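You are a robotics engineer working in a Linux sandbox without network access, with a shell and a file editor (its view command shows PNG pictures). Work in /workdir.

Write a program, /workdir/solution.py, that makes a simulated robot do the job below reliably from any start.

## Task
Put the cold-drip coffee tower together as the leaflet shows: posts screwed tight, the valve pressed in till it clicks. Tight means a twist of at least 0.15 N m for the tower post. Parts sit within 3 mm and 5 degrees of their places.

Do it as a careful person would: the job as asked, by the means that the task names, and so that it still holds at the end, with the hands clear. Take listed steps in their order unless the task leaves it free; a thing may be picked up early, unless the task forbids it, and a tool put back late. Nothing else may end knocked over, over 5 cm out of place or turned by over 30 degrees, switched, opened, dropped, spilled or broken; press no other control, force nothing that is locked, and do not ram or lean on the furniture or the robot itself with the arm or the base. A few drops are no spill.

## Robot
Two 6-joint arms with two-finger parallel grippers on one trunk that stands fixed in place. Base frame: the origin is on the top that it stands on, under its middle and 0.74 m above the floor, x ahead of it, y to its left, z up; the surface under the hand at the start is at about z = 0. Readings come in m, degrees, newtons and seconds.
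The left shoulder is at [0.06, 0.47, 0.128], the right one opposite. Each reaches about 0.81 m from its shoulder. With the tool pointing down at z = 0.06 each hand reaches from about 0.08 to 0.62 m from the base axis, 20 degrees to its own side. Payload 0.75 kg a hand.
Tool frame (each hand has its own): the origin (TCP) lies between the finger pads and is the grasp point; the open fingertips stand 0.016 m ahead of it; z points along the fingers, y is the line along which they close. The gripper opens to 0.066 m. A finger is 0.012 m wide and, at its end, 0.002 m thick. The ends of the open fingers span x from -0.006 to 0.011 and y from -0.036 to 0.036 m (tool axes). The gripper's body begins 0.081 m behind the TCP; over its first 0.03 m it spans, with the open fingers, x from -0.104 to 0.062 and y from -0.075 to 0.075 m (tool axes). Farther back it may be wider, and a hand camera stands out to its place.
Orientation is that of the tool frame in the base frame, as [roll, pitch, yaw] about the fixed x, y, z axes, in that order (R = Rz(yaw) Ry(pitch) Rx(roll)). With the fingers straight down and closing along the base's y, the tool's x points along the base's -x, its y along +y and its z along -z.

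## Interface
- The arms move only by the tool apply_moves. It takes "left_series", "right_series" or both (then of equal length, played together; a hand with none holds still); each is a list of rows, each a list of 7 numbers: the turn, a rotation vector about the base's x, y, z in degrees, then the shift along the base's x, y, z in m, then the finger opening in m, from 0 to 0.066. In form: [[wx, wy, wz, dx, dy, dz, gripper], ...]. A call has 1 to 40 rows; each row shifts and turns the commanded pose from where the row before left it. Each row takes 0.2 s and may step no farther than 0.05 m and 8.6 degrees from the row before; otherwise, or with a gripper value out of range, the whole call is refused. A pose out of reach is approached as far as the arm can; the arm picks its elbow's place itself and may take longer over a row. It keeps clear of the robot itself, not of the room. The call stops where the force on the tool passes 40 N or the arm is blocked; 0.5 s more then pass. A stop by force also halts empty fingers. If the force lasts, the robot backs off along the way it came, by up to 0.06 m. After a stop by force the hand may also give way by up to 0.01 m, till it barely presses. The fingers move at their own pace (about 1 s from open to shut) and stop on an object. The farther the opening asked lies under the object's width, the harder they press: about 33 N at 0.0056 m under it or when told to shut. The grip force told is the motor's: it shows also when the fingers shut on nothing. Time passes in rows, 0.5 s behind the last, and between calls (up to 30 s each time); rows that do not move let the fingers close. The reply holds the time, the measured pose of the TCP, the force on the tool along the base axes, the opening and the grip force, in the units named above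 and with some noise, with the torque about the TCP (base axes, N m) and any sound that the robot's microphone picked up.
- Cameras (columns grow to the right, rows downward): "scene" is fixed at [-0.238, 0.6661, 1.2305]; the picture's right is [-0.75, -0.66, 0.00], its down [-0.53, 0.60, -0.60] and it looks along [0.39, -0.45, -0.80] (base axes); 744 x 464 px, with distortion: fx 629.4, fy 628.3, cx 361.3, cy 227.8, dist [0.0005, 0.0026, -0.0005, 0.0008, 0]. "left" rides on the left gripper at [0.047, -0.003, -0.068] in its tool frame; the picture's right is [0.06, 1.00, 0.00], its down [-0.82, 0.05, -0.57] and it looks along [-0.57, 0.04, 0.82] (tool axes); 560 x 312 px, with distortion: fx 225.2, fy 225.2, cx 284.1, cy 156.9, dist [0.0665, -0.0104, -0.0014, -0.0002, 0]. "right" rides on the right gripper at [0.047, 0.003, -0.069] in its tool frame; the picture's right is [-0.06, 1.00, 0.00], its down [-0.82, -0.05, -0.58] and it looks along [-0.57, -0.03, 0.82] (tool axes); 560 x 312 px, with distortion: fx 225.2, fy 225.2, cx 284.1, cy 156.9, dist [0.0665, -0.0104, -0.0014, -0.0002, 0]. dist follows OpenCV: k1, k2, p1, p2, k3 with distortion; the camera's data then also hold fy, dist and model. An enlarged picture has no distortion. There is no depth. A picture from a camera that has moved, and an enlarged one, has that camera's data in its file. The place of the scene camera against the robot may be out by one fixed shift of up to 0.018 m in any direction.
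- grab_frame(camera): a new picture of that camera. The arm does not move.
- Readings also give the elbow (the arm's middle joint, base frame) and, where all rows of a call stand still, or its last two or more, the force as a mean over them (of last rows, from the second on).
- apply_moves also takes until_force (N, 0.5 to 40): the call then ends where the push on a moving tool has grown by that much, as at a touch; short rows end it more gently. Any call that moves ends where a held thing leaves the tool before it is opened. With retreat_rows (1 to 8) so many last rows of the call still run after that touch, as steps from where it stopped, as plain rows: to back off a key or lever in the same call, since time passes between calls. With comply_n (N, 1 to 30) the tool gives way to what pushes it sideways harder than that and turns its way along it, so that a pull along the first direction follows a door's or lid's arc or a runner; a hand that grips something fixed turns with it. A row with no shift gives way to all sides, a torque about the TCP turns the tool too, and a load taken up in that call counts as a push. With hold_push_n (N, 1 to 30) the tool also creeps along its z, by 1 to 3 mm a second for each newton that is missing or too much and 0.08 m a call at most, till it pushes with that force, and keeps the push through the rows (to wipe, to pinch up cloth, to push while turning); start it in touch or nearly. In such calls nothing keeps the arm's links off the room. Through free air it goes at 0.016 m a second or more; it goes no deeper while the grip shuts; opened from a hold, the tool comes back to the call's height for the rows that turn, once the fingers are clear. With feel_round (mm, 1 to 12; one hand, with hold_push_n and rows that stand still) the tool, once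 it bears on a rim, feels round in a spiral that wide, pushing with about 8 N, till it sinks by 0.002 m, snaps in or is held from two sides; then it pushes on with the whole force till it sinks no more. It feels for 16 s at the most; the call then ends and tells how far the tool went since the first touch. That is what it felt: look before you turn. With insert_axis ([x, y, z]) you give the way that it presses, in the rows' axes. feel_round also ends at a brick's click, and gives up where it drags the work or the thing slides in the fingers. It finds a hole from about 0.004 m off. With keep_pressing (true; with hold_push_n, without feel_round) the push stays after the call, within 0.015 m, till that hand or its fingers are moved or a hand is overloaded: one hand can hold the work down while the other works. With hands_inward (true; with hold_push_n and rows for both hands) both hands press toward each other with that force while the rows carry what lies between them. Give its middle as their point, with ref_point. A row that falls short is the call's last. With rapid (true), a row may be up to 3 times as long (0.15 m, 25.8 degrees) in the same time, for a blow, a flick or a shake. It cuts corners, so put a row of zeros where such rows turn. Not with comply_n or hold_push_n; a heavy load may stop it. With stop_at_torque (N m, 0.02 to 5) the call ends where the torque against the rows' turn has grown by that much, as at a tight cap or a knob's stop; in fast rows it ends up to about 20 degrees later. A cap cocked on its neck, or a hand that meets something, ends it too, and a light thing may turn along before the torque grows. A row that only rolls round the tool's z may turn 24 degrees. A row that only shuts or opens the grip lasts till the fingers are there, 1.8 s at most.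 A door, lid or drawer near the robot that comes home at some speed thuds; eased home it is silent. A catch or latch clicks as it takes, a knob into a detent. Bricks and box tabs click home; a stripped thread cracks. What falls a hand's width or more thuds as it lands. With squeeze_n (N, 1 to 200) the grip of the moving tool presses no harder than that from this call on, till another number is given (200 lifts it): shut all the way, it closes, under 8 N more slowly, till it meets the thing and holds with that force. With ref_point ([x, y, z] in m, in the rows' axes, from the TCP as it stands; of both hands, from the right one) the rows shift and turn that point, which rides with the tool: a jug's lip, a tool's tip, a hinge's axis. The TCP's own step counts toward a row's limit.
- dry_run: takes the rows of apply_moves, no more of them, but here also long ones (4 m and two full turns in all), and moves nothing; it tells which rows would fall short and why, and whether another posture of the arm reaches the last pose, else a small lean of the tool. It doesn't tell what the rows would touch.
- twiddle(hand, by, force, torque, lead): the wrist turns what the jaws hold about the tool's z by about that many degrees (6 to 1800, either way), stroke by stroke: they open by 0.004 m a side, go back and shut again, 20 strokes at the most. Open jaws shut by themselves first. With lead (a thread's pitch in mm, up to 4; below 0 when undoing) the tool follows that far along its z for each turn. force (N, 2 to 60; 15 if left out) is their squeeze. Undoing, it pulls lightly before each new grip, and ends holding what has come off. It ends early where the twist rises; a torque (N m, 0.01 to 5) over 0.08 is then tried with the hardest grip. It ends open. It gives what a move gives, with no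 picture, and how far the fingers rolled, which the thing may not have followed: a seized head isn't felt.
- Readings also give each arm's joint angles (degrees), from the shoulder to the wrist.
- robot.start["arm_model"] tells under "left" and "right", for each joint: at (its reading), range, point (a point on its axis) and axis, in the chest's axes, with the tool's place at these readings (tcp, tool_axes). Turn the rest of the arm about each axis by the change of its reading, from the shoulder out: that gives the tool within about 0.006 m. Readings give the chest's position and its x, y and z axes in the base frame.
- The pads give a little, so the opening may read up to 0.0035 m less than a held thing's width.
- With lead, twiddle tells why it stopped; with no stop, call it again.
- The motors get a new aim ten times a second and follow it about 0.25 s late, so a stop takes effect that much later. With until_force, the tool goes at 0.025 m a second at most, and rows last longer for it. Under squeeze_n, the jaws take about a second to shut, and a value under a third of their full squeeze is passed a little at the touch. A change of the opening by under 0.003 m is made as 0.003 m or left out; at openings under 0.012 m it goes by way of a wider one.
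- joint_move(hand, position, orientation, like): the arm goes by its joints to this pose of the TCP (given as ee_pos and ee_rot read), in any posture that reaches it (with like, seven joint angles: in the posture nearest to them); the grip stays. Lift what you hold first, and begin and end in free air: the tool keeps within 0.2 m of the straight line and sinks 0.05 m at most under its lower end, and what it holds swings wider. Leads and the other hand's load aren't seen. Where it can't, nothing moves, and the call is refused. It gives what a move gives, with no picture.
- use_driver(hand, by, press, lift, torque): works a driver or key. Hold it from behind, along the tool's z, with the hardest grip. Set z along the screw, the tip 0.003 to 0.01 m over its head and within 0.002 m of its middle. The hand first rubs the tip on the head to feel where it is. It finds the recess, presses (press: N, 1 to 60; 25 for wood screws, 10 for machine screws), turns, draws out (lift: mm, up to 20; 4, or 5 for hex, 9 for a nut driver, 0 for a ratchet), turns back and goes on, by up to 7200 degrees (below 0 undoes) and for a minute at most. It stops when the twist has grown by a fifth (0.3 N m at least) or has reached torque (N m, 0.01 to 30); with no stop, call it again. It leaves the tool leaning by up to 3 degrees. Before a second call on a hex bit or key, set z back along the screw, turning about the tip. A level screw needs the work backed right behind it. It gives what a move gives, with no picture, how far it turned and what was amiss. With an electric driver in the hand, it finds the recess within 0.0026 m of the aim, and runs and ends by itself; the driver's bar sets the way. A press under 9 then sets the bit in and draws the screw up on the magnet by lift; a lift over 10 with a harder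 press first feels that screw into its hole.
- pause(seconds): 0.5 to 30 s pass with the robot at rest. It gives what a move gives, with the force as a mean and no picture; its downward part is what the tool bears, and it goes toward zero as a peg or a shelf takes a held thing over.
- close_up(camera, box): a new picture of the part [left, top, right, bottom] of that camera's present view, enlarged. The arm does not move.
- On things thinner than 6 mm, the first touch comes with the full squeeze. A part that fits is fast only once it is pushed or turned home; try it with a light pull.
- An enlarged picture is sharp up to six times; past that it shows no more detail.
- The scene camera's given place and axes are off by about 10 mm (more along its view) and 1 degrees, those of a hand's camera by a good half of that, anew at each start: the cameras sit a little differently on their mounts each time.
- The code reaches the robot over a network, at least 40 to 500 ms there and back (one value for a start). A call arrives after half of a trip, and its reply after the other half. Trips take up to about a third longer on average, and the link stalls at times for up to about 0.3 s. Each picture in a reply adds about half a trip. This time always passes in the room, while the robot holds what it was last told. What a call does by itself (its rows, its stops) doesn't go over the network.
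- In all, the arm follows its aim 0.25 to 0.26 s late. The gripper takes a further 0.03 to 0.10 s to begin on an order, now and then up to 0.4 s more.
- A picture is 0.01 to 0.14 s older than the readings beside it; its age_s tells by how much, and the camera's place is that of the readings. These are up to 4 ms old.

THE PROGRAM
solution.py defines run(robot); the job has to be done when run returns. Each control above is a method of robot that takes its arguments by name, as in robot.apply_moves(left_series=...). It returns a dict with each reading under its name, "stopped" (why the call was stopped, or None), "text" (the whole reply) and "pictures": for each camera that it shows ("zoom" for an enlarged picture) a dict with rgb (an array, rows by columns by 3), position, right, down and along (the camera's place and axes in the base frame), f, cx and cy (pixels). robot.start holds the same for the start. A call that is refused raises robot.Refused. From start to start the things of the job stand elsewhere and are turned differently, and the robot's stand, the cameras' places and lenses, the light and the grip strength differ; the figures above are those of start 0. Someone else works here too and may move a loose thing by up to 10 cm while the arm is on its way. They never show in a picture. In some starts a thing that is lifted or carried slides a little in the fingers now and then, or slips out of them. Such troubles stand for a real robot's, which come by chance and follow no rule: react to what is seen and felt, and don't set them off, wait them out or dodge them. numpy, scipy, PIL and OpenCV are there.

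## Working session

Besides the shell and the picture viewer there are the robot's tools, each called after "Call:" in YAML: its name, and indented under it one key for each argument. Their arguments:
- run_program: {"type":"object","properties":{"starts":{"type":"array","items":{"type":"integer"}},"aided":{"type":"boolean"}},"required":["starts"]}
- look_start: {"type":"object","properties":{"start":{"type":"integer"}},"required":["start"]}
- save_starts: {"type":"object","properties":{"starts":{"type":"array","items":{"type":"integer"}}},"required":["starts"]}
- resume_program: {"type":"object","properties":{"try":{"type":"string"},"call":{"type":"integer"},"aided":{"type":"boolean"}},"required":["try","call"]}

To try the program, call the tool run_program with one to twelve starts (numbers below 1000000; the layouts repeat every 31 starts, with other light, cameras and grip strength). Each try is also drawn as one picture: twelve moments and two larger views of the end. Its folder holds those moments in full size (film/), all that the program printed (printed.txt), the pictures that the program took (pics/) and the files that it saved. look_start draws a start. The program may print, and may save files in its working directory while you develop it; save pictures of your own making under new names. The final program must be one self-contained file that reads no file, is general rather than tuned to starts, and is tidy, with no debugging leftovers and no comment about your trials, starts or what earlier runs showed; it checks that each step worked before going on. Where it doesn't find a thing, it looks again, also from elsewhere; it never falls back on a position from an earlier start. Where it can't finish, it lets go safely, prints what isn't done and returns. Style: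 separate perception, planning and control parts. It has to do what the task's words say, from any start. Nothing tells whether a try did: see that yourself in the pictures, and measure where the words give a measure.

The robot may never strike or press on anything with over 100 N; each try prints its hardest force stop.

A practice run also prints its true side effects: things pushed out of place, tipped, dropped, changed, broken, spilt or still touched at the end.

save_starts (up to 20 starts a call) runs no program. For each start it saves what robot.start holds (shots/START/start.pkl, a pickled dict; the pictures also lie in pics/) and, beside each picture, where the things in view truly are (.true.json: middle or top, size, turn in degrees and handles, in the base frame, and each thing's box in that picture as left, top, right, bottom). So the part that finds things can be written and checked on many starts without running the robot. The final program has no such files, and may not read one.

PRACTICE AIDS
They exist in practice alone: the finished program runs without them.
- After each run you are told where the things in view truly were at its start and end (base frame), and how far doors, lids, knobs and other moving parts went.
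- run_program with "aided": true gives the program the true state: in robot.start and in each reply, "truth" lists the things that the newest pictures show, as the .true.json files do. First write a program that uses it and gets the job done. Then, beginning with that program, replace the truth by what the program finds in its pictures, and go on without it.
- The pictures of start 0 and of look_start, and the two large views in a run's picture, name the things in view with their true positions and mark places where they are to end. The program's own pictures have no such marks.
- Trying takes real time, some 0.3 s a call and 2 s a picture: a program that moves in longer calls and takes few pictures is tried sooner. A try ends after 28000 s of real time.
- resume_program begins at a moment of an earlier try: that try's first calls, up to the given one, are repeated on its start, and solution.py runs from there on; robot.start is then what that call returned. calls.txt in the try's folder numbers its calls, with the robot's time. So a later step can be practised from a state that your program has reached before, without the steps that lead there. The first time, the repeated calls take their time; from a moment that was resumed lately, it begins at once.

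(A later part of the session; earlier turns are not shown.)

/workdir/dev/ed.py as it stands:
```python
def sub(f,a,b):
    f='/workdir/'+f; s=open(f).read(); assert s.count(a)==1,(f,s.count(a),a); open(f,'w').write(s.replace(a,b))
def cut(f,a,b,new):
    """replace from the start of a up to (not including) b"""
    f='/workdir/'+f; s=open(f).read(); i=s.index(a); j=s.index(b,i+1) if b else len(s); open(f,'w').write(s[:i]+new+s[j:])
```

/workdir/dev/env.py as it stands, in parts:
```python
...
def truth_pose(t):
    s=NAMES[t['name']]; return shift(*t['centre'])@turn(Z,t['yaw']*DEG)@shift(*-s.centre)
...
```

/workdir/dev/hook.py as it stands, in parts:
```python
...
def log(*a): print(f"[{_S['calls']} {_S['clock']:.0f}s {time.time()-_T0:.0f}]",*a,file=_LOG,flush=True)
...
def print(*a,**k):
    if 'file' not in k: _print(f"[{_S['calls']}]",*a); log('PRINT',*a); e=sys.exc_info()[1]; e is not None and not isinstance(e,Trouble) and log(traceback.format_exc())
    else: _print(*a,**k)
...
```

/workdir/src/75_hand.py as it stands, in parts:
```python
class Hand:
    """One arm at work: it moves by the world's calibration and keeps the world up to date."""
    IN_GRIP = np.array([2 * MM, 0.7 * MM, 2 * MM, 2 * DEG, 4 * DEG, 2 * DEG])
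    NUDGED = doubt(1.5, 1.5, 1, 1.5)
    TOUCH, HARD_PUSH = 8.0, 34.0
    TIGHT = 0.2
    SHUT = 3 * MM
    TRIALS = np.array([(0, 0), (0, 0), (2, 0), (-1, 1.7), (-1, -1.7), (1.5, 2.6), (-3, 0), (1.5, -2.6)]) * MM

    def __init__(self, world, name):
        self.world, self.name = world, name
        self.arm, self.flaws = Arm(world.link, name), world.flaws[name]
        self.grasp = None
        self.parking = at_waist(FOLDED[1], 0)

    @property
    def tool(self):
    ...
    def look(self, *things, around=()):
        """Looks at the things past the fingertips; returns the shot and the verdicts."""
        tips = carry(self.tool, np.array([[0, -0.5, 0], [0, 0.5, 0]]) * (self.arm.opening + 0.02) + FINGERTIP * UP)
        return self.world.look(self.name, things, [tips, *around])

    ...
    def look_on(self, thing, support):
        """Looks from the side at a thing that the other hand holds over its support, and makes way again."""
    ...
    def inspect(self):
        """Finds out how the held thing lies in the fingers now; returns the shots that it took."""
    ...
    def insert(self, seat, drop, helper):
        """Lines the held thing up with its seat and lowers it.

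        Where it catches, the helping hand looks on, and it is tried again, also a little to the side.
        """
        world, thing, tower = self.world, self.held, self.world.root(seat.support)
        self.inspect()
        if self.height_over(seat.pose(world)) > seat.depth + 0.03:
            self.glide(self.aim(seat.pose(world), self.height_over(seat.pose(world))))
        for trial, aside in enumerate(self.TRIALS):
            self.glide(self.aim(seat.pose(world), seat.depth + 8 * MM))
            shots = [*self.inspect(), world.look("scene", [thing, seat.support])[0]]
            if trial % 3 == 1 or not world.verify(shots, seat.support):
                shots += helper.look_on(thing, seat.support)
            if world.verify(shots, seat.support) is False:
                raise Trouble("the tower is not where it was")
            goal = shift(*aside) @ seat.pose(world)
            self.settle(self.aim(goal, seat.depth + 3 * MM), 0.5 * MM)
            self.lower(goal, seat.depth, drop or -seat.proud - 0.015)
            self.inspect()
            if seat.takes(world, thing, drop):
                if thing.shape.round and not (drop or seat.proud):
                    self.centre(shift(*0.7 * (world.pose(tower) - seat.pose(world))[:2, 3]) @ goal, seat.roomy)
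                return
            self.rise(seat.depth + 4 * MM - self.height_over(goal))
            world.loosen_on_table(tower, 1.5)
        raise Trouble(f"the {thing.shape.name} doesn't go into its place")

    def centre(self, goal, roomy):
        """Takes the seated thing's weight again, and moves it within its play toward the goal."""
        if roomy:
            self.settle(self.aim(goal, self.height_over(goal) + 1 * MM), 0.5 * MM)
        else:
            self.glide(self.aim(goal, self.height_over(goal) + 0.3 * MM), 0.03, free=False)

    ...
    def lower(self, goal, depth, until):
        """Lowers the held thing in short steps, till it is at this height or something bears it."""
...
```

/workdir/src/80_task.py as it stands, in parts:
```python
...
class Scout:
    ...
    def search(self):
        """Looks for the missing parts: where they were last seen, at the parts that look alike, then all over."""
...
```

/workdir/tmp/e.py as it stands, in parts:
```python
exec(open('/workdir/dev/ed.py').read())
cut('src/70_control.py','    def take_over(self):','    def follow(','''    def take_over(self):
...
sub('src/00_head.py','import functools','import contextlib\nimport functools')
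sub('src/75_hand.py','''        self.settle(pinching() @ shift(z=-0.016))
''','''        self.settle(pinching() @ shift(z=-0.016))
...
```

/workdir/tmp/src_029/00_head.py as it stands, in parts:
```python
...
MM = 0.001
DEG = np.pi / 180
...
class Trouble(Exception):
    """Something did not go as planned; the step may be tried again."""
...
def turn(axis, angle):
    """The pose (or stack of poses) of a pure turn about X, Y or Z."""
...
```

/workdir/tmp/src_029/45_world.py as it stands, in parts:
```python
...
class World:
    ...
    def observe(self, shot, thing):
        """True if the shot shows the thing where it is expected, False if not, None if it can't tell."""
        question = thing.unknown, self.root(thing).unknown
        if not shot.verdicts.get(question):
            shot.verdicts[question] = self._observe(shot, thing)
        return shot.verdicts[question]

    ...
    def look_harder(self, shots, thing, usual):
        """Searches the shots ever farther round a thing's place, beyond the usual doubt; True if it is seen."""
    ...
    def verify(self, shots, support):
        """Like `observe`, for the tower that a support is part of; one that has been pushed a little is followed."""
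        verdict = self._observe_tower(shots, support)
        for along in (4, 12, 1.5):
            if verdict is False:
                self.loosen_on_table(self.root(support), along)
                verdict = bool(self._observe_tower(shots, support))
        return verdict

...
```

```bash
cd /workdir && awk -F'[][ ]' '$2>=1121 && $2<=1157' runs/030_start75/log.txt | grep -vE "glide" | cut -c1-210; echo ...; awk -F'[][ ]' '$2>=1230 && $2<=1260' runs/030_start75/log.txt | grep -vE "glide" | cut -c1-190; cat dev/sh.py
```

```text
[1121 1864s 2071]    shot scene f2747 0.2s valve:Y 0.68/0.49/5, dark s:? 0.81/0.13, pale s:Y 0.84/0.37/16, post:Y 0.92/0.49/9, sprink:Y 0.86/0.50/0, cup:? 0.97/0.24 | err[-1.7 -2.8  0.4] tilt 0.2/0
[1121 1864s 2071]    takes True [ 0.   0.2 -2.9] [ 0.2 -0.1  0. ] drop 0
[1121 1864s 2071]   CHECK valve True [ 0.   0.2 -2.9] [ 0.2 -0.1  0. ]
[1121 1864s 2071] STATE step 11 flask
[1121 1864s 2071]   errand 4.6 right 60 direct
[1122 1870s 2075]       travel left [ 60. -52. 150.   0.  45.   0.] err [-1.4 -1.5  1.9]
[1122 1870s 2075]   take right flask 73 (0, 0) lean 60 yaw 300
[1123 1872s 2075]       grip 66.0 -> 65.8 0.0
[1124 1878s 2079]       travel right [ 86.7   3.5 126.1 -34.1 101.8 151.6] err [-2.3 -3.7  0.5]
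[1125 1878s 2079]    shot right f453 0.1s flask:Y 0.87/0.74/3, lid:Y 0.74/0.91/7 | err[-3.8 -1.1 -0. ] tilt 0.0/0
[1125 1878s 2079]    fingers True 0.67 1
[1128 1882s 2082]    shot right f453 0.1s flask:Y 0.89/0.76/1, lid:Y 0.61/1.00/7 | err[-3.4 -1.5  0. ] tilt 0.0/0
[1130 1884s 2084]    shot right f453 0.1s flask:Y 0.83/0.77/2, lid:Y 0.61/1.00/8 | err[-3.3 -1.8  0. ] tilt 0.1/0
[1132 1888s 2086]       grip 0 -> 51.4 33.1
[1132 1888s 2086]   taken, opening 0.0514
[1134 1889s 2089]    shot right f390 0.1s flask:Y 0.79/0.56/3, lid:? 0.91/0.23 | err[-2.7 -3.7  1.8] tilt 1.1/1
[1134 1889s 2089]   in hand [-1.5 -0.8  0.3] [-0.5 -0.3  0.9]
[1135 1897s 2097]       travel right [ 47.5  29.6  43.   28.9  54.6 -36.9] err [ 4.8 -1.6  0.9]
[1136 1897s 2098]    shot right f381 0.1s flask:Y 0.75/0.55/2 | err[-0.5  5.2  2.7] tilt 2.4/2
[1136 1897s 2098]   in hand [-2.4 -0.8  0.6] [-0.1 -1.7  0.2]
[1138 1899s 2100]    shot right f381 0.1s flask:Y 0.78/0.55/0 | err[-0.8  5.4  2.3] tilt 0.3/2
[1138 1899s 2100]   in hand [-2.5 -1.   0.8] [-0.2 -2.1  0.3]
[1139 1899s 2101]    shot scene f2747 0.4s valve:Y 0.66/0.99/1, flask:N 0.70/0.83/145, pale s:Y 0.77/0.79/1, post:? 0.92/0.09, post:? 0.99/0.22, sprink:? 0.98/0.08 | err[0.2 5.4 2.3] tilt 0.3/2
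[1139 1899s 2101]    verify True  err[-1.1 -2.1 -0. ] tilt 0.0/0
[1139 1899s 2101]    verify True  err[-1.1 -2.1 -0. ] tilt 0.0/0
[1147 1909s 2117]   lowered to 13.2
[1148 1909s 2118]    shot right f383 0.1s flask:Y 0.90/0.55/1 | err[0.6 6.3 2.9] tilt 1.5/3
[1148 1909s 2118]   in hand [-3.2 -1.2  1.3] [-0.3  1.3  0.6]
[1148 1909s 2118]    takes False [ 1.  -0.9 13.6] [-1.5  0.5 -0. ] drop 0.0
[1151 1912s 2122]    shot right f369 0.1s flask:Y 0.83/0.55/1 | err[0.6 5.9 2.6] tilt 0.3/1
[1151 1912s 2122]   in hand [-3.1 -1.2  1.7] [-0.3  1.3  0.6]
[1152 1912s 2124]    shot scene f2712 0.4s valve:Y 0.69/0.99/1, flask:N 0.71/0.85/84, pale s:Y 0.78/0.80/1, post:? 0.93/0.09, post:? 0.99/0.23, sprink:? 0.97/0.08 | err[0.6 5.9 2.6] tilt 0.3/1
[1152 1912s 2124]   look on err[0.6 5.9 2.6] tilt 0.3/1
[1153 1918s 2129]       travel left [-46.8  -0.   68.   -1.3  79.6   0. ] err [ 0.8 -5.4 -5.3]
[1154 1919s 2130]       grip 66.0 -> 66.0 0.0
[1155 1919s 2131]    shot left f491 0.5s valve:Y 0.70/0.98/0, flask:N 0.83/0.78/93, pale s:Y 0.89/0.66/2, post:? 1.00/0.10, post:Y 0.87/0.43/6, sprink:? 0.70/0.14 | err[-1.6 -2.8  0.3] tilt 0.1/0
[1156 1924s 2137]       travel left [ 60. -52. 150.   0.  45.   0.] err [-1.7 -0.6  2.6]
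[1156 1924s 2137]   LOOKED ON err[0.6 5.4 3.1] tilt 0.6/1 support err[-1.6 -2.8  0.3] tilt 0.1/0
[1156 1924s 2137]    verify True  err[-1.2 -2.1 -0. ] tilt 0.0/0
...
[1230 2009s 2295] PRINT flask: the flask doesn't go into its place
[1230 2009s 2295] STATE recover
[1231 2010s 2297]       grip 0 -> 51.1 32.1
[1236 2012s 2302]    shot scene f929 0.8s base:Y 0.79/0.58/4, dark s:Y 0.82/0.52/5, pale s:Y 0.90/0.84/2, post:Y 0.93/0.50/2, post:Y 0.88/0.46/3, valve:Y 0.90/0.98/2, funnel:Y 0.92/0.43/0, s
[1236 2012s 2302]    verify True  err[-1.  -2.5  0. ] tilt 0.1/0
[1237 2015s 2305]       travel right [ 44.1  29.6  48.9  48.   51.7 -56.8] err [ 1.1 -0.4 -0.5]
[1238 2015s 2305]    shot right f331 0.1s flask:Y 0.67/0.58/1 | err[-3.1  0.5  4.1] tilt 0.5/1
[1238 2015s 2305]   in hand [-1.6 -0.2 -3. ] [-0.8  8.5  1.3]
[1240 2017s 2307]    shot right f334 0.1s flask:Y 0.78/0.56/2 | err[-3.1  0.7  1.9] tilt 1.1/1
[1240 2017s 2307]   in hand [ 0.3  0.1 -2. ] [-0.4  9.3  0.8]
[1241 2017s 2309]    shot scene f2747 0.3s valve:Y 0.60/0.99/0, flask:Y 0.66/0.90/7, pale s:Y 0.78/0.80/0, post:? 0.92/0.09, post:? 0.99/0.22, sprink:? 0.97/0.08 | err[-3.  -1.3  2.5] tilt 1
[1241 2017s 2309]    verify True  err[-1.3 -2.2 -0. ] tilt 0.0/0
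[1241 2017s 2309]    verify True  err[-1.3 -2.2 -0. ] tilt 0.0/0
[1249 2026s 2326]   lowered to 2.1
[1250 2026s 2326]    shot right f339 0.1s flask:Y 0.81/0.55/1 | err[-3.   0.6  2.1] tilt 2.9/0
[1250 2026s 2326]   in hand [ 0.5  0.1 -3.2] [-0.9  8.   1.5]
[1250 2026s 2326]    takes False [-0.5  5.4  1.8] [2.8 0.3 0. ] drop 0.0
[1253 2030s 2331]    shot right f347 0.1s flask:Y 0.81/0.57/1 | err[-3.1 -0.1  1.6] tilt 2.0/3
[1253 2030s 2331]   in hand [ 0.1  0.  -2.4] [-0.9 10.3  1.5]
[1254 2030s 2332]    shot scene f2712 0.3s valve:Y 0.69/0.99/0, flask:Y 0.67/0.91/29, pale s:Y 0.78/0.80/1, post:? 0.83/0.09, post:? 0.99/0.22, sprink:? 0.97/0.08 | err[-2.9 -1.8  2.1] tilt 
[1254 2030s 2332]   look on err[-2.9 -1.8  2.1] tilt 2.7/3
[1255 2035s 2337]       travel left [-47.    0.5  67.4  -1.4  79.6   0.1] err [ 2.1 -4.1 -4.6]
[1256 2035s 2338]    shot left f491 0.2s valve:Y 0.62/0.98/2, flask:Y 0.82/0.85/7, pale s:Y 0.90/0.65/1, post:? 0.98/0.10, post:Y 0.88/0.40/4, sprink:? 0.73/0.12 | err[-1.5 -2.7  0.4] tilt 0
[1257 2041s 2343]       travel left [ 60. -52. 150.   0.  45.   0.] err [-1.3 -1.4  1. ]
[1257 2041s 2343]   LOOKED ON err[-3.2 -1.6  2.2] tilt 2.5/3 support err[-1.5 -2.7  0.4] tilt 0.1/0
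[1257 2041s 2343]    verify True  err[-1.1 -2.2  0. ] tilt 0.0/0
import sys,glob,cv2,numpy as np
run=sorted(glob.glob(f'/workdir/runs/{sys.argv[1]}*'))[0]; cols=int(sys.argv[2]); ims=[]
for a in sys.argv[3:]:
    raw=a.endswith('r'); n=int(a.rstrip('r'))
    f=glob.glob(f'{run}/v{n:03d}_*.jpg')[0]; im=cv2.imread(f); w=1500//cols
    im=cv2.resize(im,(w,int(im.shape[0]*w/im.shape[1])),interpolation=cv2.INTER_AREA); cv2.putText(im,a,(4,16),0,.55,(0,255,255),2); ims.append(im)
H=max(i.shape[0] for i in ims); ims=[np.pad(i,((0,H-i.shape[0]),(0,0),(0,0))) for i in ims]; ims+=[ims[0]*0]*(-len(ims)%cols)
cv2.imwrite('/workdir/tmp/a.png',np.vstack([np.hstack(ims[i:i+cols]) for i in range(0,len(ims),cols)]))
```

```bash
cd /workdir && python3 dev/sh.py 030_start75 3 1134 1138 1139 1155 1240 1241; cat src/40_estimate.py
```

```text
@dataclass(eq=False)
class Unknown:
    """Some numbers that are believed to be near zero, within `doubt`."""
    doubt: np.ndarray
    value: np.ndarray
    index: np.ndarray


def moved_to(slopes, lever):
    """Slopes of a nudge, restated for an origin that lies `lever` away."""
    moved = slopes.copy()
    moved[:3] -= cross_matrix(lever) @ slopes[3:]
    return moved


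class Place:
    """A pose, given against a parent place up to an unknown nudge."""

    def __init__(self, parent, nominal, unknown=None):
        self.parent, self.nominal, self.unknown = parent, nominal, unknown

    @property
    def local(self):
        return nudged(self.nominal, self.unknown.value) if self.unknown else self.nominal

    def locate(self, known):
        """The pose in the base frame, the slopes of its nudge, and the unknowns' indices that these are for."""
        if self not in known:
            known[self] = self._locate(known)
        return known[self]

    def _locate(self, known):
        parent, slopes, index = (np.eye(4), np.zeros((6, 0)), np.zeros(0, int))
        if self.parent:
            parent, slopes, index = self.parent.locate(known)
        pose = parent @ self.local
        slopes = moved_to(slopes, pose[:3, 3] - parent[:3, 3])
        if self.unknown:
            slopes = np.hstack([slopes, np.kron(np.eye(2), parent[:3, :3])])
            index = np.concatenate([index, self.unknown.index])
        return pose, slopes, index

    @property
    def pose(self):
        return self.locate({})[0]


class Flaws:
    """How an arm truly stands against its readings: its foot is a little off, and so is each joint."""
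    FOOT = [2.5 * MM, 2 * MM, 0.8 * MM, 0.1 * DEG, 0.2 * DEG, 0.3 * DEG]
    JOINTS = np.array([0.8, 0.7, 0.7, 2.5, 1.8, 2.5]) * DEG

    def __init__(self, hand, estimate):
        self.hand = hand
        self.foot = Place(None, np.eye(4), estimate.unknown(self.FOOT))
        self.offsets = estimate.unknown(self.JOINTS)

    def links(self, q):
        """The true poses of the links and the tool at these readings."""
        return list(self.foot.local @ np.array(link_poses(self.hand, q + self.offsets.value)))

    def readings(self, tool):
        """The readings at which the tool truly has this pose."""
        return joints_for(self.hand, inverse(self.foot.local) @ tool) - self.offsets.value


class Stance(Place):
    """The tool's true place at one reading of the joints; its own nudge is what the flaws don't explain."""
    DOUBT = [0.25 * MM] * 3 + [0.08 * DEG] * 3

    def __init__(self, flaws, q, estimate):
        super().__init__(flaws.foot, None, estimate.unknown(self.DOUBT))
        self.flaws, self.q = flaws, q

    def _locate(self, known):
        foot, slopes, index = self.parent.locate(known)
        links = self.flaws.links(self.q)
        tcp = links[-1][:3, 3]
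        slopes = np.hstack([moved_to(slopes, tcp - foot[:3, 3]), joint_twists(links, tcp), np.eye(6)])
        index = np.concatenate([index, self.flaws.offsets.index, self.unknown.index])
        return nudged(links[-1], self.unknown.value), slopes, index


def relate(viewer, place, known):
    """One place in another's axes: the pose, the slopes of its nudge, and their unknowns' indices."""
    viewer_pose, viewer_slopes, viewer_index = viewer.locate(known)
    pose, slopes, index = place.locate(known)
    slopes = np.hstack([slopes, -moved_to(viewer_slopes, pose[:3, 3] - viewer_pose[:3, 3])])
    index, column = np.unique(np.concatenate([index, viewer_index]), return_inverse=True)
    slopes = np.kron(np.eye(2), viewer_pose[:3, :3].T) @ slopes @ np.eye(len(index))[column]
    return inverse(viewer_pose) @ pose, slopes, index


@dataclass(eq=False)
class Sighting:
    camera: Place
    place: Place
    match: Match
    thing: object
    misfit: float = 0.0


class Estimate:
    """The least-squares account of all sightings: where things are, and how arms and cameras err."""
    FADING = 0.25

    def __init__(self):
        self.unknowns, self.sightings = [], []
        self.covariance = np.zeros((0, 0))
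        self.earlier_values, self.earlier_information = np.zeros(0), np.zeros((0, 0))

    def unknown(self, doubt):
        doubt = np.array(doubt, float)
        self.unknowns.append(Unknown(doubt, 0 * doubt, len(self.covariance) + np.arange(len(doubt))))
        self.covariance = linalg.block_diag(self.covariance, np.diag(doubt ** 2))
        return self.unknowns[-1]

    def expect(self, viewer, place):
        """One place's pose in another's axes, and the spread of that."""
        pose, slopes, index = relate(viewer, place, {})
        return pose, slopes @ self.covariance[np.ix_(index, index)] @ slopes.T

    def _residual(self, sighting, known):
        pose, slopes, index = relate(sighting.camera, sighting.place, known)
        match = sighting.match
        residual = match.weights @ nudge_between(match.pose, pose, sighting.thing.shape.round) - match.pull
        return residual, match.weights @ slopes, index

    def add(self, sighting, limit):
        """Takes a sighting in at once, unless it goes against what is known by more than the limit."""
        residual, slopes, index = self._residual(sighting, {})
        shared = self.covariance[:, index] @ slopes.T
        expected = np.linalg.inv(slopes @ shared[index] + np.eye(6))
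        sighting.misfit = residual @ expected @ residual
        if sighting.misfit > limit:
            return False
        self.sightings.append(sighting)
        self.covariance -= shared @ expected @ shared.T
        self._step(-shared @ expected @ residual)
        return True

    def widen(self, unknown, times):
        """Makes less of a first guess that came from a picture, so that the picture doesn't count twice."""
        unknown.doubt[:3] *= np.where(unknown.doubt[:3] > 1 * MM, times, 1)
        self.solve(1)

    def _step(self, step):
        for unknown in self.unknowns:
            unknown.value = unknown.value + step[unknown.index]

    def solve(self, rounds=2):
        """Weighs all sightings anew, giving less weight to those that disagree with the rest."""
        doubt = np.concatenate([unknown.doubt for unknown in self.unknowns])
        fresh = doubt[len(self.earlier_values):]
        for _ in range(rounds):
            information = linalg.block_diag(self.earlier_information, np.diag(fresh ** -2.0))
            values = np.concatenate([unknown.value for unknown in self.unknowns])
            demand = information @ (np.append(self.earlier_values, 0 * fresh) - values)
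            known = {}
            for sighting in self.sightings:
                residual, slopes, index = self._residual(sighting, known)
                sighting.misfit = residual @ residual
                weighted = slopes.T / (1 + (sighting.misfit / 20) ** 2)
                information[np.ix_(index, index)] += weighted @ slopes
                demand[index] -= weighted @ residual
            scale = np.outer(doubt, doubt)
            self.covariance = np.linalg.inv(information * scale) * scale
            self._step(self.covariance @ demand)

    def sum_up(self, unknowns):
        """Keeps what the sightings tell of these unknowns, a little faded, and forgets all else."""
        index = np.concatenate([unknown.index for unknown in unknowns])
        doubt = np.concatenate([unknown.doubt for unknown in unknowns])
        scale = np.outer(doubt, doubt)
        information = (1 - self.FADING) * np.linalg.inv(self.covariance[np.ix_(index, index)] / scale)
        information += self.FADING * np.eye(len(index))
        self.covariance, self.earlier_information = np.linalg.inv(information) * scale, information / scale
        self.earlier_values = np.concatenate([unknown.value for unknown in unknowns])
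        self.unknowns, self.sightings = unknowns, []
        for unknown, new_index in zip(unknowns, np.arange(len(index)).reshape(-1, 6)):
            unknown.index = new_index
```

View /workdir/tmp/a.png

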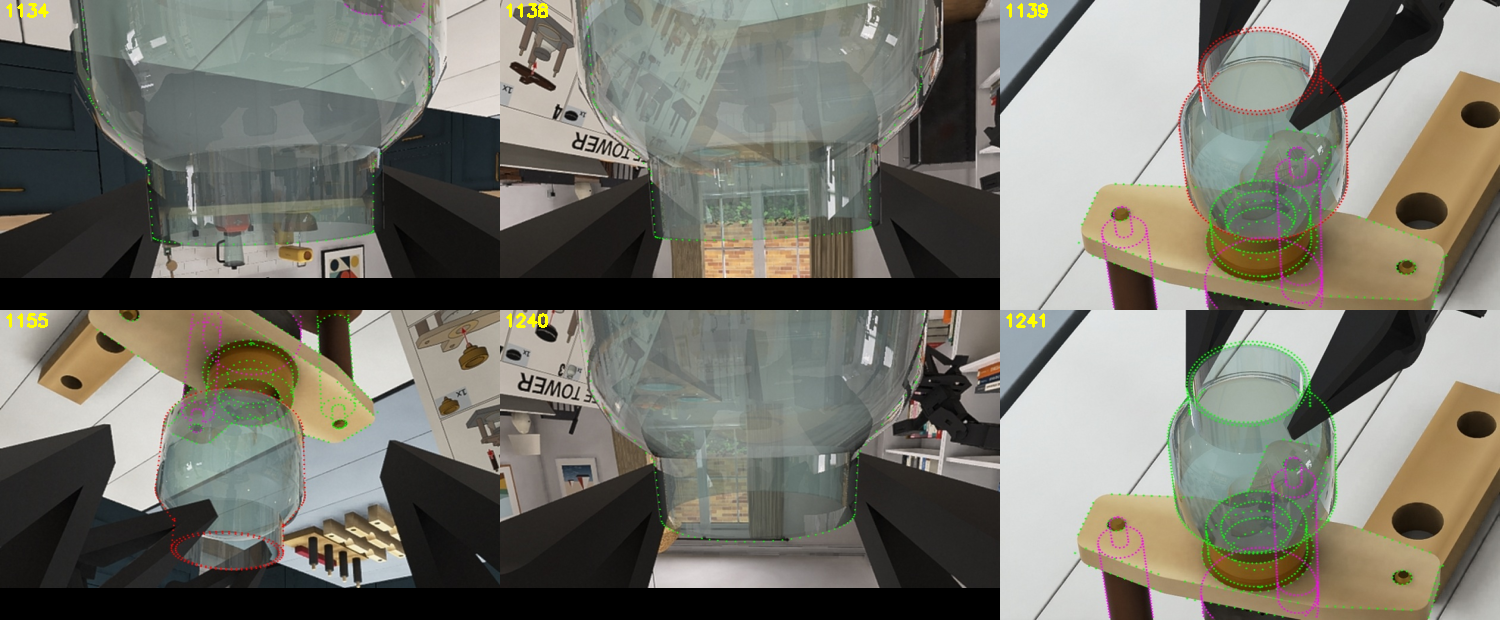

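```bash
cd /workdir && cat > dev/t15.py <<'E'
import re,glob,sys,collections,numpy as np
C=collections.Counter()
for r in sorted(sum([glob.glob(f'/workdir/runs/{a}_start*') for a in sys.argv[1:]],[])):
    L=open(r+'/log.txt').read().split('\n')
    for i,l in enumerate(L):
        if 'shot scene' in l and 'in hand' in L[i-1]:
            name=re.search(r's (\w[\w ]*?):',L[i-2])
            if not name: continue
            name=name[1]; m=re.search(r'[s,] '+name+r':(.) ([\d./]*)',l); v=m[1] if m else '-'
            C[name,v]+=1
            if v=='N':
                sup=next((re.search(r'err\[.*?\]',x)[0] for x in L[i:i+8] if 'verify' in x.lower() and 'err[' in x),'')
                if not r.endswith('030_start75') or name!='flask': print(r[-11:],l[:6],name,m[2],l.split('|')[1],'tower',sup)
for n in sorted({k[0] for k in C}): print(n,{v:C[n,v] for v in 'YN?-'})
E
python3 dev/t15.py 028 029 030; grep -n "GLASS_SIZE_DOUBT" src/*.py; sed -n 255,358p src/30_vision.py
```

```text
028_start46 [559 1 filter 0.85/0.89/61  err[ 6.8 -3.8  0.1] tilt 0.1/2 tower err[ 6.  -3.3 -0.1]
028_start48 [162 2 post 0.32/1.00  err[ 3.8  1.5 -0.6] tilt 0.6/1 tower err[2.5 2.4 0. ]
028_start49 [561 8 filter 0.88/0.87/58  err[-1.6  1.3 -0.2] tilt 0.3/2 tower err[-2.3  1.6 -0.1]
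028_start50 [658 1 filter 0.85/0.90/65  err[0.9 4.4 0.2] tilt 0.3/2 tower err[ 0.6  4.7 -0. ]
029_start45 [619 1 filter 0.88/0.85/75  err[0.4 1.  0.6] tilt 0.4/1 tower err[-0.3  0.9  0.1]
030_start62 [407 7 post 0.94/0.66/266  err[4.7 1.  8.4] tilt 3.2/1 tower err[ 3.6  2.4 -0. ]
carafe {'Y': 16, 'N': 0, '?': 8, '-': 2}
cup {'Y': 20, 'N': 0, '?': 4, '-': 0}
dark s {'Y': 17, 'N': 0, '?': 13, '-': 0}
filter {'Y': 14, 'N': 4, '?': 4, '-': 3}
flask {'Y': 17, 'N': 8, '?': 5, '-': 0}
funnel {'Y': 18, 'N': 0, '?': 3, '-': 5}
lid {'Y': 21, 'N': 0, '?': 0, '-': 0}
pale s {'Y': 22, 'N': 0, '?': 3, '-': 1}
post {'Y': 97, 'N': 2, '?': 7, '-': 10}
sprink {'Y': 21, 'N': 0, '?': 2, '-': 0}
valve {'Y': 17, 'N': 0, '?': 4, '-': 0}
src/30_vision.py:31:GLASS_SIZE_DOUBT = 0.02     # the inner and the outer face of a glass wall look alike
src/30_vision.py:332:        floor[:3, :3] += GLASS_SIZE_DOUBT ** 2 * np.outer(sight, sight)
        pixels = self.view.project(carry(np.float32(poses), np.float32(self.points)))
        return self.view.evidence(pixels, self.channels, self.level + coarser) @ self.weights

    def open_share(self, pose):
        """The share of the shape that is in the picture and not claimed by others."""
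        inner = (self.weights > 0) & (self.channels < EDGE_CHANNEL)
        pixels = self.view.project(carry(pose, self.points[inner]))
        return self.view.evidence(pixels, UNCLAIMED_CHANNEL, self.level) @ self.weights[inner]


def nudged_many(pose, nudges):
    poses = np.tile(pose, (len(nudges), 1, 1))
    poses[:, :3, :3] = Rotation.from_rotvec(nudges[:, 3:]).as_matrix() @ pose[:3, :3]
    poses[:, :3, 3] += nudges[:, :3]
    return poses


def best_pose(score, pose, spread, rounds=5, draws=500):
    """Climbs a score from a pose of the given spread, by drawing poses ever closer to the best ones."""
    random = np.random.default_rng(0)
    root = np.linalg.cholesky(spread + 1e-12 * np.eye(6))
    kept, width = np.zeros((1, 6)), 1.2
    for step in range(rounds):
        trial = kept[random.integers(len(kept), size=draws)] + width * random.standard_normal((draws, 6))
        trial[:len(kept)] = kept
        values = score(nudged_many(pose, trial @ root.T), step < rounds / 3) - 0.004 * np.sum(trial ** 2, axis=1)
        kept = trial[np.argsort(-values)[:max(4, 24 >> step)]]
        width *= 0.33 if step == 0 else 0.55
    return nudged(pose, root @ kept[0])


@dataclass
class Match:
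    """A shape's fit to a view. The picture asks that `weights` times a nudge of `pose` be `pull`."""
    pose: np.ndarray
    weights: np.ndarray
    pull: np.ndarray
    support: float      # the share of the visible edges that the picture has too
    share: float        # the share of the edges that are visible


def fit_edges(view, shape, guess, spread, pose, blockers, first_blur):
    """Settles the shape's edges on the picture's, starting at `pose` and mindful of `guess` and its spread."""
    prior = linalg.block_diag(np.linalg.inv(spread + 1e-12 * np.eye(6)), 1 / 0.35 ** 2)
    rough = max(0.6, 0.12 * MM * view.focal / pose[Z, 3])
    blurs = np.geomspace(max(first_blur, 1.5 * rough), rough, 5)
    swelling = 0.0
    for stage, blur in enumerate(blurs):
        if stage in (0, 3):
            edges, share = visible_edges(view, shape, pose, blockers, 3.5)
            if len(edges) < 12:
                return None
        points = carry(pose, edges.points)
        pixels, normals = edge_normals(view, edges, pose)
        across = np.column_stack([normals, -np.sum(normals * points[:, :2], axis=1) / points[:, Z]])
        across *= view.focal / points[:, Z:]
        slopes = np.column_stack([across, np.cross(points - pose[:3, 3], across), edges.outline])
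        offsets, contrast = view.edges_across(pixels, normals, np.ceil(3 * blur + 1))
        trust = contrast ** 2 / (contrast ** 2 + (3.5 if shape.clear else 6) ** 2)
        so_far = np.append(nudge_between(guess, pose), 0)
        step = np.append(np.zeros(6), swelling)
        for _ in range(5):
            votes = trust * np.exp(-0.5 * ((offsets - (slopes @ step)[:, None]) / blur) ** 2)
            total = votes.sum(axis=1)
            target = (votes * offsets).sum(axis=1) / (total + 1e-9)
            weight = total / (total + 0.25) / blur ** 2 * min(1, 100 / len(edges))
            information, demand = slopes.T @ (slopes * weight[:, None]), slopes.T @ (weight * target)
            step = np.linalg.solve(information + prior, demand - prior @ so_far)
        fitted_from, pose, swelling = pose, nudged(pose, step[:6]), step[6]
    importance = np.where(edges.outline, 1.0, 0.3)
    support = np.average(np.minimum(votes.max(axis=1) / 0.5, 1), weights=importance)
    coupling = information[:6, 6] / (information[6, 6] + prior[6, 6])
    information = information[:6, :6] - np.outer(coupling, information[6, :6])
    demand = demand[:6] - coupling * demand[6]
    floor = np.diag(np.array([0.1 * MM, 0.1 * MM, 0.1 * MM + 0.001 * pose[Z, 3], *[0.1 * DEG] * 3]) ** 2)
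    if shape.clear:
        sight = carry(pose, shape.centre[None])[0]
        floor[:3, :3] += GLASS_SIZE_DOUBT ** 2 * np.outer(sight, sight)
    softening = np.linalg.inv(np.eye(6) + information @ floor)
    values, axes = np.linalg.eigh(softening @ information)
    values = np.maximum(values, 1e-3)
    return Match(fitted_from, np.sqrt(values)[:, None] * axes.T, axes.T @ softening @ demand / np.sqrt(values),
                 float(support), share)


def match_shape(view, shape, guess, spread, blockers):
    """Finds the shape near a guessed pose (camera axes) of the given spread, as the best of a few fits."""
    scale = view.focal / max(guess[Z, 3], 0.05)
    doubt = scale * np.sqrt(max(spread[X, X], spread[Y, Y]) + shape.radius ** 2 * np.trace(spread[3:, 3:]) / 6)
    grain = 2 ** view.level_for(shape, guess)
    starts = [(guess, 0.35), (guess, 1)]
    if doubt > 1.5 * grain:
        pose = guess
        for width in (1, 0.3) if doubt > 6 * grain else (1,):
            template = Template(view, shape, pose, blockers if width < 1 or doubt < 6 * grain else [])
            if template.share < 0.1:
                return None
            pose = best_pose(template.score, pose, spread * width ** 2, draws=1500 if doubt > 12 * grain else 400)
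        starts.append((pose, 1))
    matches = [fit_edges(view, shape, guess, spread * width ** 2, pose, blockers, min(doubt * width, 1.7 * grain))
               for pose, width in starts]
    return max(filter(None, matches), key=lambda match: match.support * match.share ** 0.25, default=None)
```

```bash
cd /workdir && python3 - <<'E'
exec(open('dev/ed.py').read())
f='src/75_hand.py'
sub(f,'''    TRIALS = np.array([(0, 0), (0, 0), (2, 0), (-1, 1.7), (-1, -1.7), (1.5, 2.6), (-3, 0), (1.5, -2.6)]) * MM
''','''    TRIALS = [turn(Z, k * 137.5 * DEG)[:2, X] * np.sqrt(k) * (k > 1) * 0.95 * MM for k in range(12)]
''')
sub(f,'''        Where it catches, the helping hand looks on, and it is tried again, also a little to the side.
''','''        Where it catches, the helping hand looks on, and it is tried again, at places that spiral outward.
''')
sub(f,'''            shots = [*self.inspect(), world.look("scene", [thing, seat.support])[0]]
            if trial % 3 == 1 or not world.verify(shots, seat.support):
                shots += helper.look_on(thing, seat.support)
            if world.verify(shots, seat.support) is False:
                raise Trouble("the tower is not where it was")
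''','''            self.take_bearings(seat.support, helper, thorough=trial % 4 == 1)
''')
sub(f,'''    def centre(self, goal, roomy):
''','''    def take_bearings(self, support, helper, thorough):
        """Looks how the held thing stands to its support. Glass is judged better from the side than from close by."""
        world, thing = self.world, self.held
        own, sides = self.inspect(), [world.look("scene", [thing, support])[0]]

        def disputed():
            return thing.shape.clear and False in [world.observe(shot, thing) for shot in sides]

        if thorough or not world.verify(own + sides, support) or disputed():
            sides += helper.look_on(thing, support)
        if world.verify(own + sides, support) is False:
            raise Trouble("the tower is not where it was")
        if disputed():
            world.look_harder(sides + own, thing, self.IN_GRIP)

    def centre(self, goal, roomy):
''')
E
for r in runs/030_*; do echo $r $(grep "CENTRED lid" $r/log.txt | cut -d' ' -f5-) $(grep "CHECK lid" $r/log.txt | cut -d' ' -f7-); done; python3 - <<'E'
exec(open('/workdir/dev/env.py').read())
for r in sorted(glob.glob('/workdir/runs/030_*')):
    P=pickle.load(open(r+'/pics.pkl','rb')); tr={t['name']:t for n in sorted(P) for t in (P[n]['truth'] or []) if 'centre' in t}
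    B=truth_pose(tr['coffee tower base']); print(r[-7:],*[(n.split()[-1],(np.array(tr[n]['centre'])-B[:3,3])[:2]*1000) for n in ('drip valve','water flask','flask lid')])
E
tail -22 runs/030_start75/log.txt | cut -c1-170
```

```text
runs/030_start62 CENTRED lid goal-axis [-0.1 -0.8] est-axis [ -0.4 -1. 313.3] lid True [-0.1 0.8 -0.1] [ 0.2 -0.1 -0. ]
runs/030_start63 CENTRED lid goal-axis [0.1 0.4] est-axis [ 0. -0.1 318.3] lid True [-0.1 0.4 -0.2] [0.1 0.4 0. ]
runs/030_start64 CENTRED lid goal-axis [ 0.5 -0.3] est-axis [ 0.4 -0. 313.5] lid True [-0.4 -0. -0. ] [0.6 0.1 0. ]
runs/030_start65 CENTRED lid goal-axis [ 0.3 -0.1] est-axis [ 0.3 -0.1 312.2] lid True [-0.8 0.2 -0. ] [0.9 0.2 0. ]
runs/030_start66 CENTRED lid goal-axis [ 0.1 -0.1] est-axis [ 0. -1.3 312.1] lid True [-0. -1. -0.2] [ 0.4 -0.1 -0. ]
runs/030_start67 CENTRED lid goal-axis [ 0. -0.2] est-axis [ 0.2 -0.3 312.6] lid True [-0.2 0.1 -0.3] [ 0.6 -0.2 -0. ]
runs/030_start68 CENTRED lid goal-axis [ 0.4 -0.2] est-axis [ 0. -0.2 311.7] lid True [-1.2 0. -0. ] [ 0. 0.1 -0. ]
runs/030_start69 CENTRED lid goal-axis [-0. -0.1] est-axis [ 0. -0.3 311.6] lid True [ 0.1 -0.3 -0.2] [ 0.5 0.5 -0. ]
runs/030_start70 CENTRED lid goal-axis [-0. 0.2] est-axis [ 1. 0.1 312.4] lid True [ 0.8 -0.3 0. ] [0. 0.2 0. ]
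runs/030_start75 CENTRED lid goal-axis [-0. -0.4] est-axis [ 0.2 -1. 313.2] lid True [ 0.7 -0.6 0.1] [-0.2 -0.1 -0. ]
start62 ('valve', array([-0.47, -0.06])) ('flask', array([-0.47, -1.06])) ('lid', array([-0.47, -0.06]))
start63 ('valve', array([0.12, 0.37])) ('flask', array([0.12, 1.37])) ('lid', array([0.12, 1.37]))
start64 ('valve', array([0.27, 0.1 ])) ('flask', array([1.27, 0.1 ])) ('lid', array([ 1.27, -0.9 ]))
start65 ('valve', array([-0.2 ,  0.19])) ('flask', array([-0.2 , -0.81])) ('lid', array([-1.2 ,  0.19]))
start66 ('valve', array([ 0.47, -0.06])) ('flask', array([-0.53, -1.06])) ('lid', array([-0.53, -2.06]))
start67 ('valve', array([-0.33, -1.11])) ('flask', array([-0.33, -1.11])) ('lid', array([-0.33, -1.11]))
start68 ('valve', array([0.48, 0.29])) ('flask', array([0.48, 0.29])) ('lid', array([0.48, 0.29]))
start69 ('valve', array([-0.45, -0.18])) ('flask', array([ 0.55, -0.18])) ('lid', array([ 0.55, -0.18]))
start70 ('valve', array([ 0.1 , -0.27])) ('flask', array([0.1 , 0.73])) ('lid', array([1.1 , 0.73]))
start75 ('valve', array([ 0.34, -0.29])) ('flask', array([ 0.34, -1.29])) ('lid', array([ 1.34, -2.29]))
[1295 2091s 2407]       glide touch [ 0.1 -0.2  0.3] [-0.1 -0.1 -0. ] F [7.8, 9.3, 5.3] T [-0.1, 0.03, 0.02] z 347.6
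[1296 2092s 2410]       glide touch [ 0.3 -0.4  0.4] [ 0.  -0.1  0.1] F [7.8, 9.6, 4.4] T [-0.12, 0.06, 0.03] z 344.7
[1297 2093s 2412]       glide touch [-0.1 -0.4  3.1] [ 0.3  0.  -0.2] F [8.0, 9.5, 5.2] T [-0.09, 0.06, 0.03] z 344.4
[1298 2094s 2416]       glide touch [-1.3 -0.6  5.9] [ 0.4 -0.1  0. ] F [8.1, 9.5, 5.7] T [-0.09, 0.1, 0.02] z 344.2
[1299 2096s 2420]       glide touch [-0.   0.8  8.4] [ 1.2 -0.3 -0.2] F [4.4, 4.6, 13.6] T [-0.1, 0.12, 0.05] z 343.7
[1299 2096s 2420]   lowered to 0.3
[1300 2096s 2421]    shot right f638 0.1s lid:Y 0.75/0.93/1 | err[-2.7 -0.6  0.2] tilt 0.5/0
[1300 2096s 2421]   in hand [1.2 0.2 0.5] [-0.2  1.6  0.3]
[1300 2096s 2421]    takes True [-0.   1.   0.3] [-0.2  0.3 -0. ] drop 0.0
[1301 2097s 2424]       glide  [-0.8  0.4 -0.7] [-0.1  0.   0.1] F [6.3, 7.2, 2.2] T [-0.06, 0.1, 0.07] z 343.9
[1302 2098s 2425]       glide  [-0.8  0.3 -0.2] [ 0.   0.2 -0. ] F [1.3, 1.3, -2.6] T [-0.08, 0.06, 0.08] z 344.4
[1303 2099s 2426]       glide  [ 0.1 -0.5  0.3] [-0.2 -0.4  0.2] F [0.0, -0.2, -1.5] T [-0.16, 0.06, 0.05] z 345.0
[1303 2099s 2426]   CENTRED lid goal-axis [-0.  -0.4] est-axis [  0.2  -1.  313.2]
[1304 2100s 2428]       grip 24.0 -> 23.5 0.1
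[1305 2103s 2429]       glide  [ 0.3  0.1 -0. ] [ 0.1 -0.2 -0.1] F [-8.7, -8.8, -8.1] T [0.16, -0.06, 0.0] z 395.6
[1306 2103s 2430]    shot right f464 0.0s  | err[-2.7 -1.7 -0.2] tilt 0.3/0
[1307 2103s 2431]    shot scene f2750 0.3s lid:Y 0.80/1.00/4, pale s:Y 0.70/0.40/1, post:? 0.87/0.09, flask:Y 0.81/0.46/16 | err[-1.5 -2.8 -0.7] tilt 0.6/0
[1307 2103s 2431]    takes True [ 1.  -1.2 -0.4] [-0.3 -0.1 -0. ] drop 0
[1307 2103s 2431]   CHECK lid True [ 0.7 -0.6  0.1] [-0.2 -0.1 -0. ]
[1308 2109s 2434]       travel right [-15. -52. 150.   0.  45.   0.] err [-0.4  0.1  2.6]
[1308 2109s 2434] PRINT The tower is built.
[1308 2109s 2434] PRINT real 2434s, in calls 2265s, calls 1308, cwd /workdir/runs/030_start75
```

```bash
cd /workdir && sed -i 's/_observe_tower/observe_tower/g' src/45_world.py && python3 - <<'E'
exec(open('dev/ed.py').read())
sub('src/75_hand.py','''        if thorough or not world.verify(own + sides, support) or disputed():
''','''        if thorough or disputed() or not world.observe_tower(own, support):
''')
sub('src/45_world.py','''        """Like `observe`, for the tower that a support is part of; one that has been pushed a little is followed."""
''','''        """Like `observe_tower`, but a tower that has been pushed a little is followed."""
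''')
sub('src/45_world.py','''    def observe_tower(self, shots, support):
''','''    def observe_tower(self, shots, support):
        """Like `observe`, for the tower that a support is part of."""
''')
E
sed -n '/def insert/,/def put_down/p' src/75_hand.py; dev/mk.sh
```

```text
    def insert(self, seat, drop, helper):
        """Lines the held thing up with its seat and lowers it.

        Where it catches, the helping hand looks on, and it is tried again, at places that spiral outward.
        """
        world, thing, tower = self.world, self.held, self.world.root(seat.support)
        self.inspect()
        if self.height_over(seat.pose(world)) > seat.depth + 0.03:
            self.glide(self.aim(seat.pose(world), self.height_over(seat.pose(world))))
        for trial, aside in enumerate(self.TRIALS):
            self.glide(self.aim(seat.pose(world), seat.depth + 8 * MM))
            self.take_bearings(seat.support, helper, thorough=trial % 4 == 1)
            goal = shift(*aside) @ seat.pose(world)
            self.settle(self.aim(goal, seat.depth + 3 * MM), 0.5 * MM)
            self.lower(goal, seat.depth, drop or -seat.proud - 0.015)
            self.inspect()
            if seat.takes(world, thing, drop):
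                if thing.shape.round and not (drop or seat.proud):
                    self.centre(shift(*0.7 * (world.pose(tower) - seat.pose(world))[:2, 3]) @ goal, seat.roomy)
                return
            self.rise(seat.depth + 4 * MM - self.height_over(goal))
            world.loosen_on_table(tower, 1.5)
        raise Trouble(f"the {thing.shape.name} doesn't go into its place")

    def take_bearings(self, support, helper, thorough):
        """Looks how the held thing stands to its support. Glass is judged better from the side than from close by."""
        world, thing = self.world, self.held
        own, sides = self.inspect(), [world.look("scene", [thing, support])[0]]

        def disputed():
            return thing.shape.clear and False in [world.observe(shot, thing) for shot in sides]

        if thorough or disputed() or not world.observe_tower(own, support):
            sides += helper.look_on(thing, support)
        if world.verify(own + sides, support) is False:
            raise Trouble("the tower is not where it was")
        if disputed():
            world.look_harder(sides + own, thing, self.IN_GRIP)

    def centre(self, goal, roomy):
        """Takes the seated thing's weight again, and moves it within its play toward the goal."""
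        if roomy:
            self.settle(self.aim(goal, self.height_over(goal) + 1 * MM), 0.5 * MM)
        else:
            self.glide(self.aim(goal, self.height_over(goal) + 0.3 * MM), 0.03, free=False)

    def put_down(self, rest):
3064 solution.py
```

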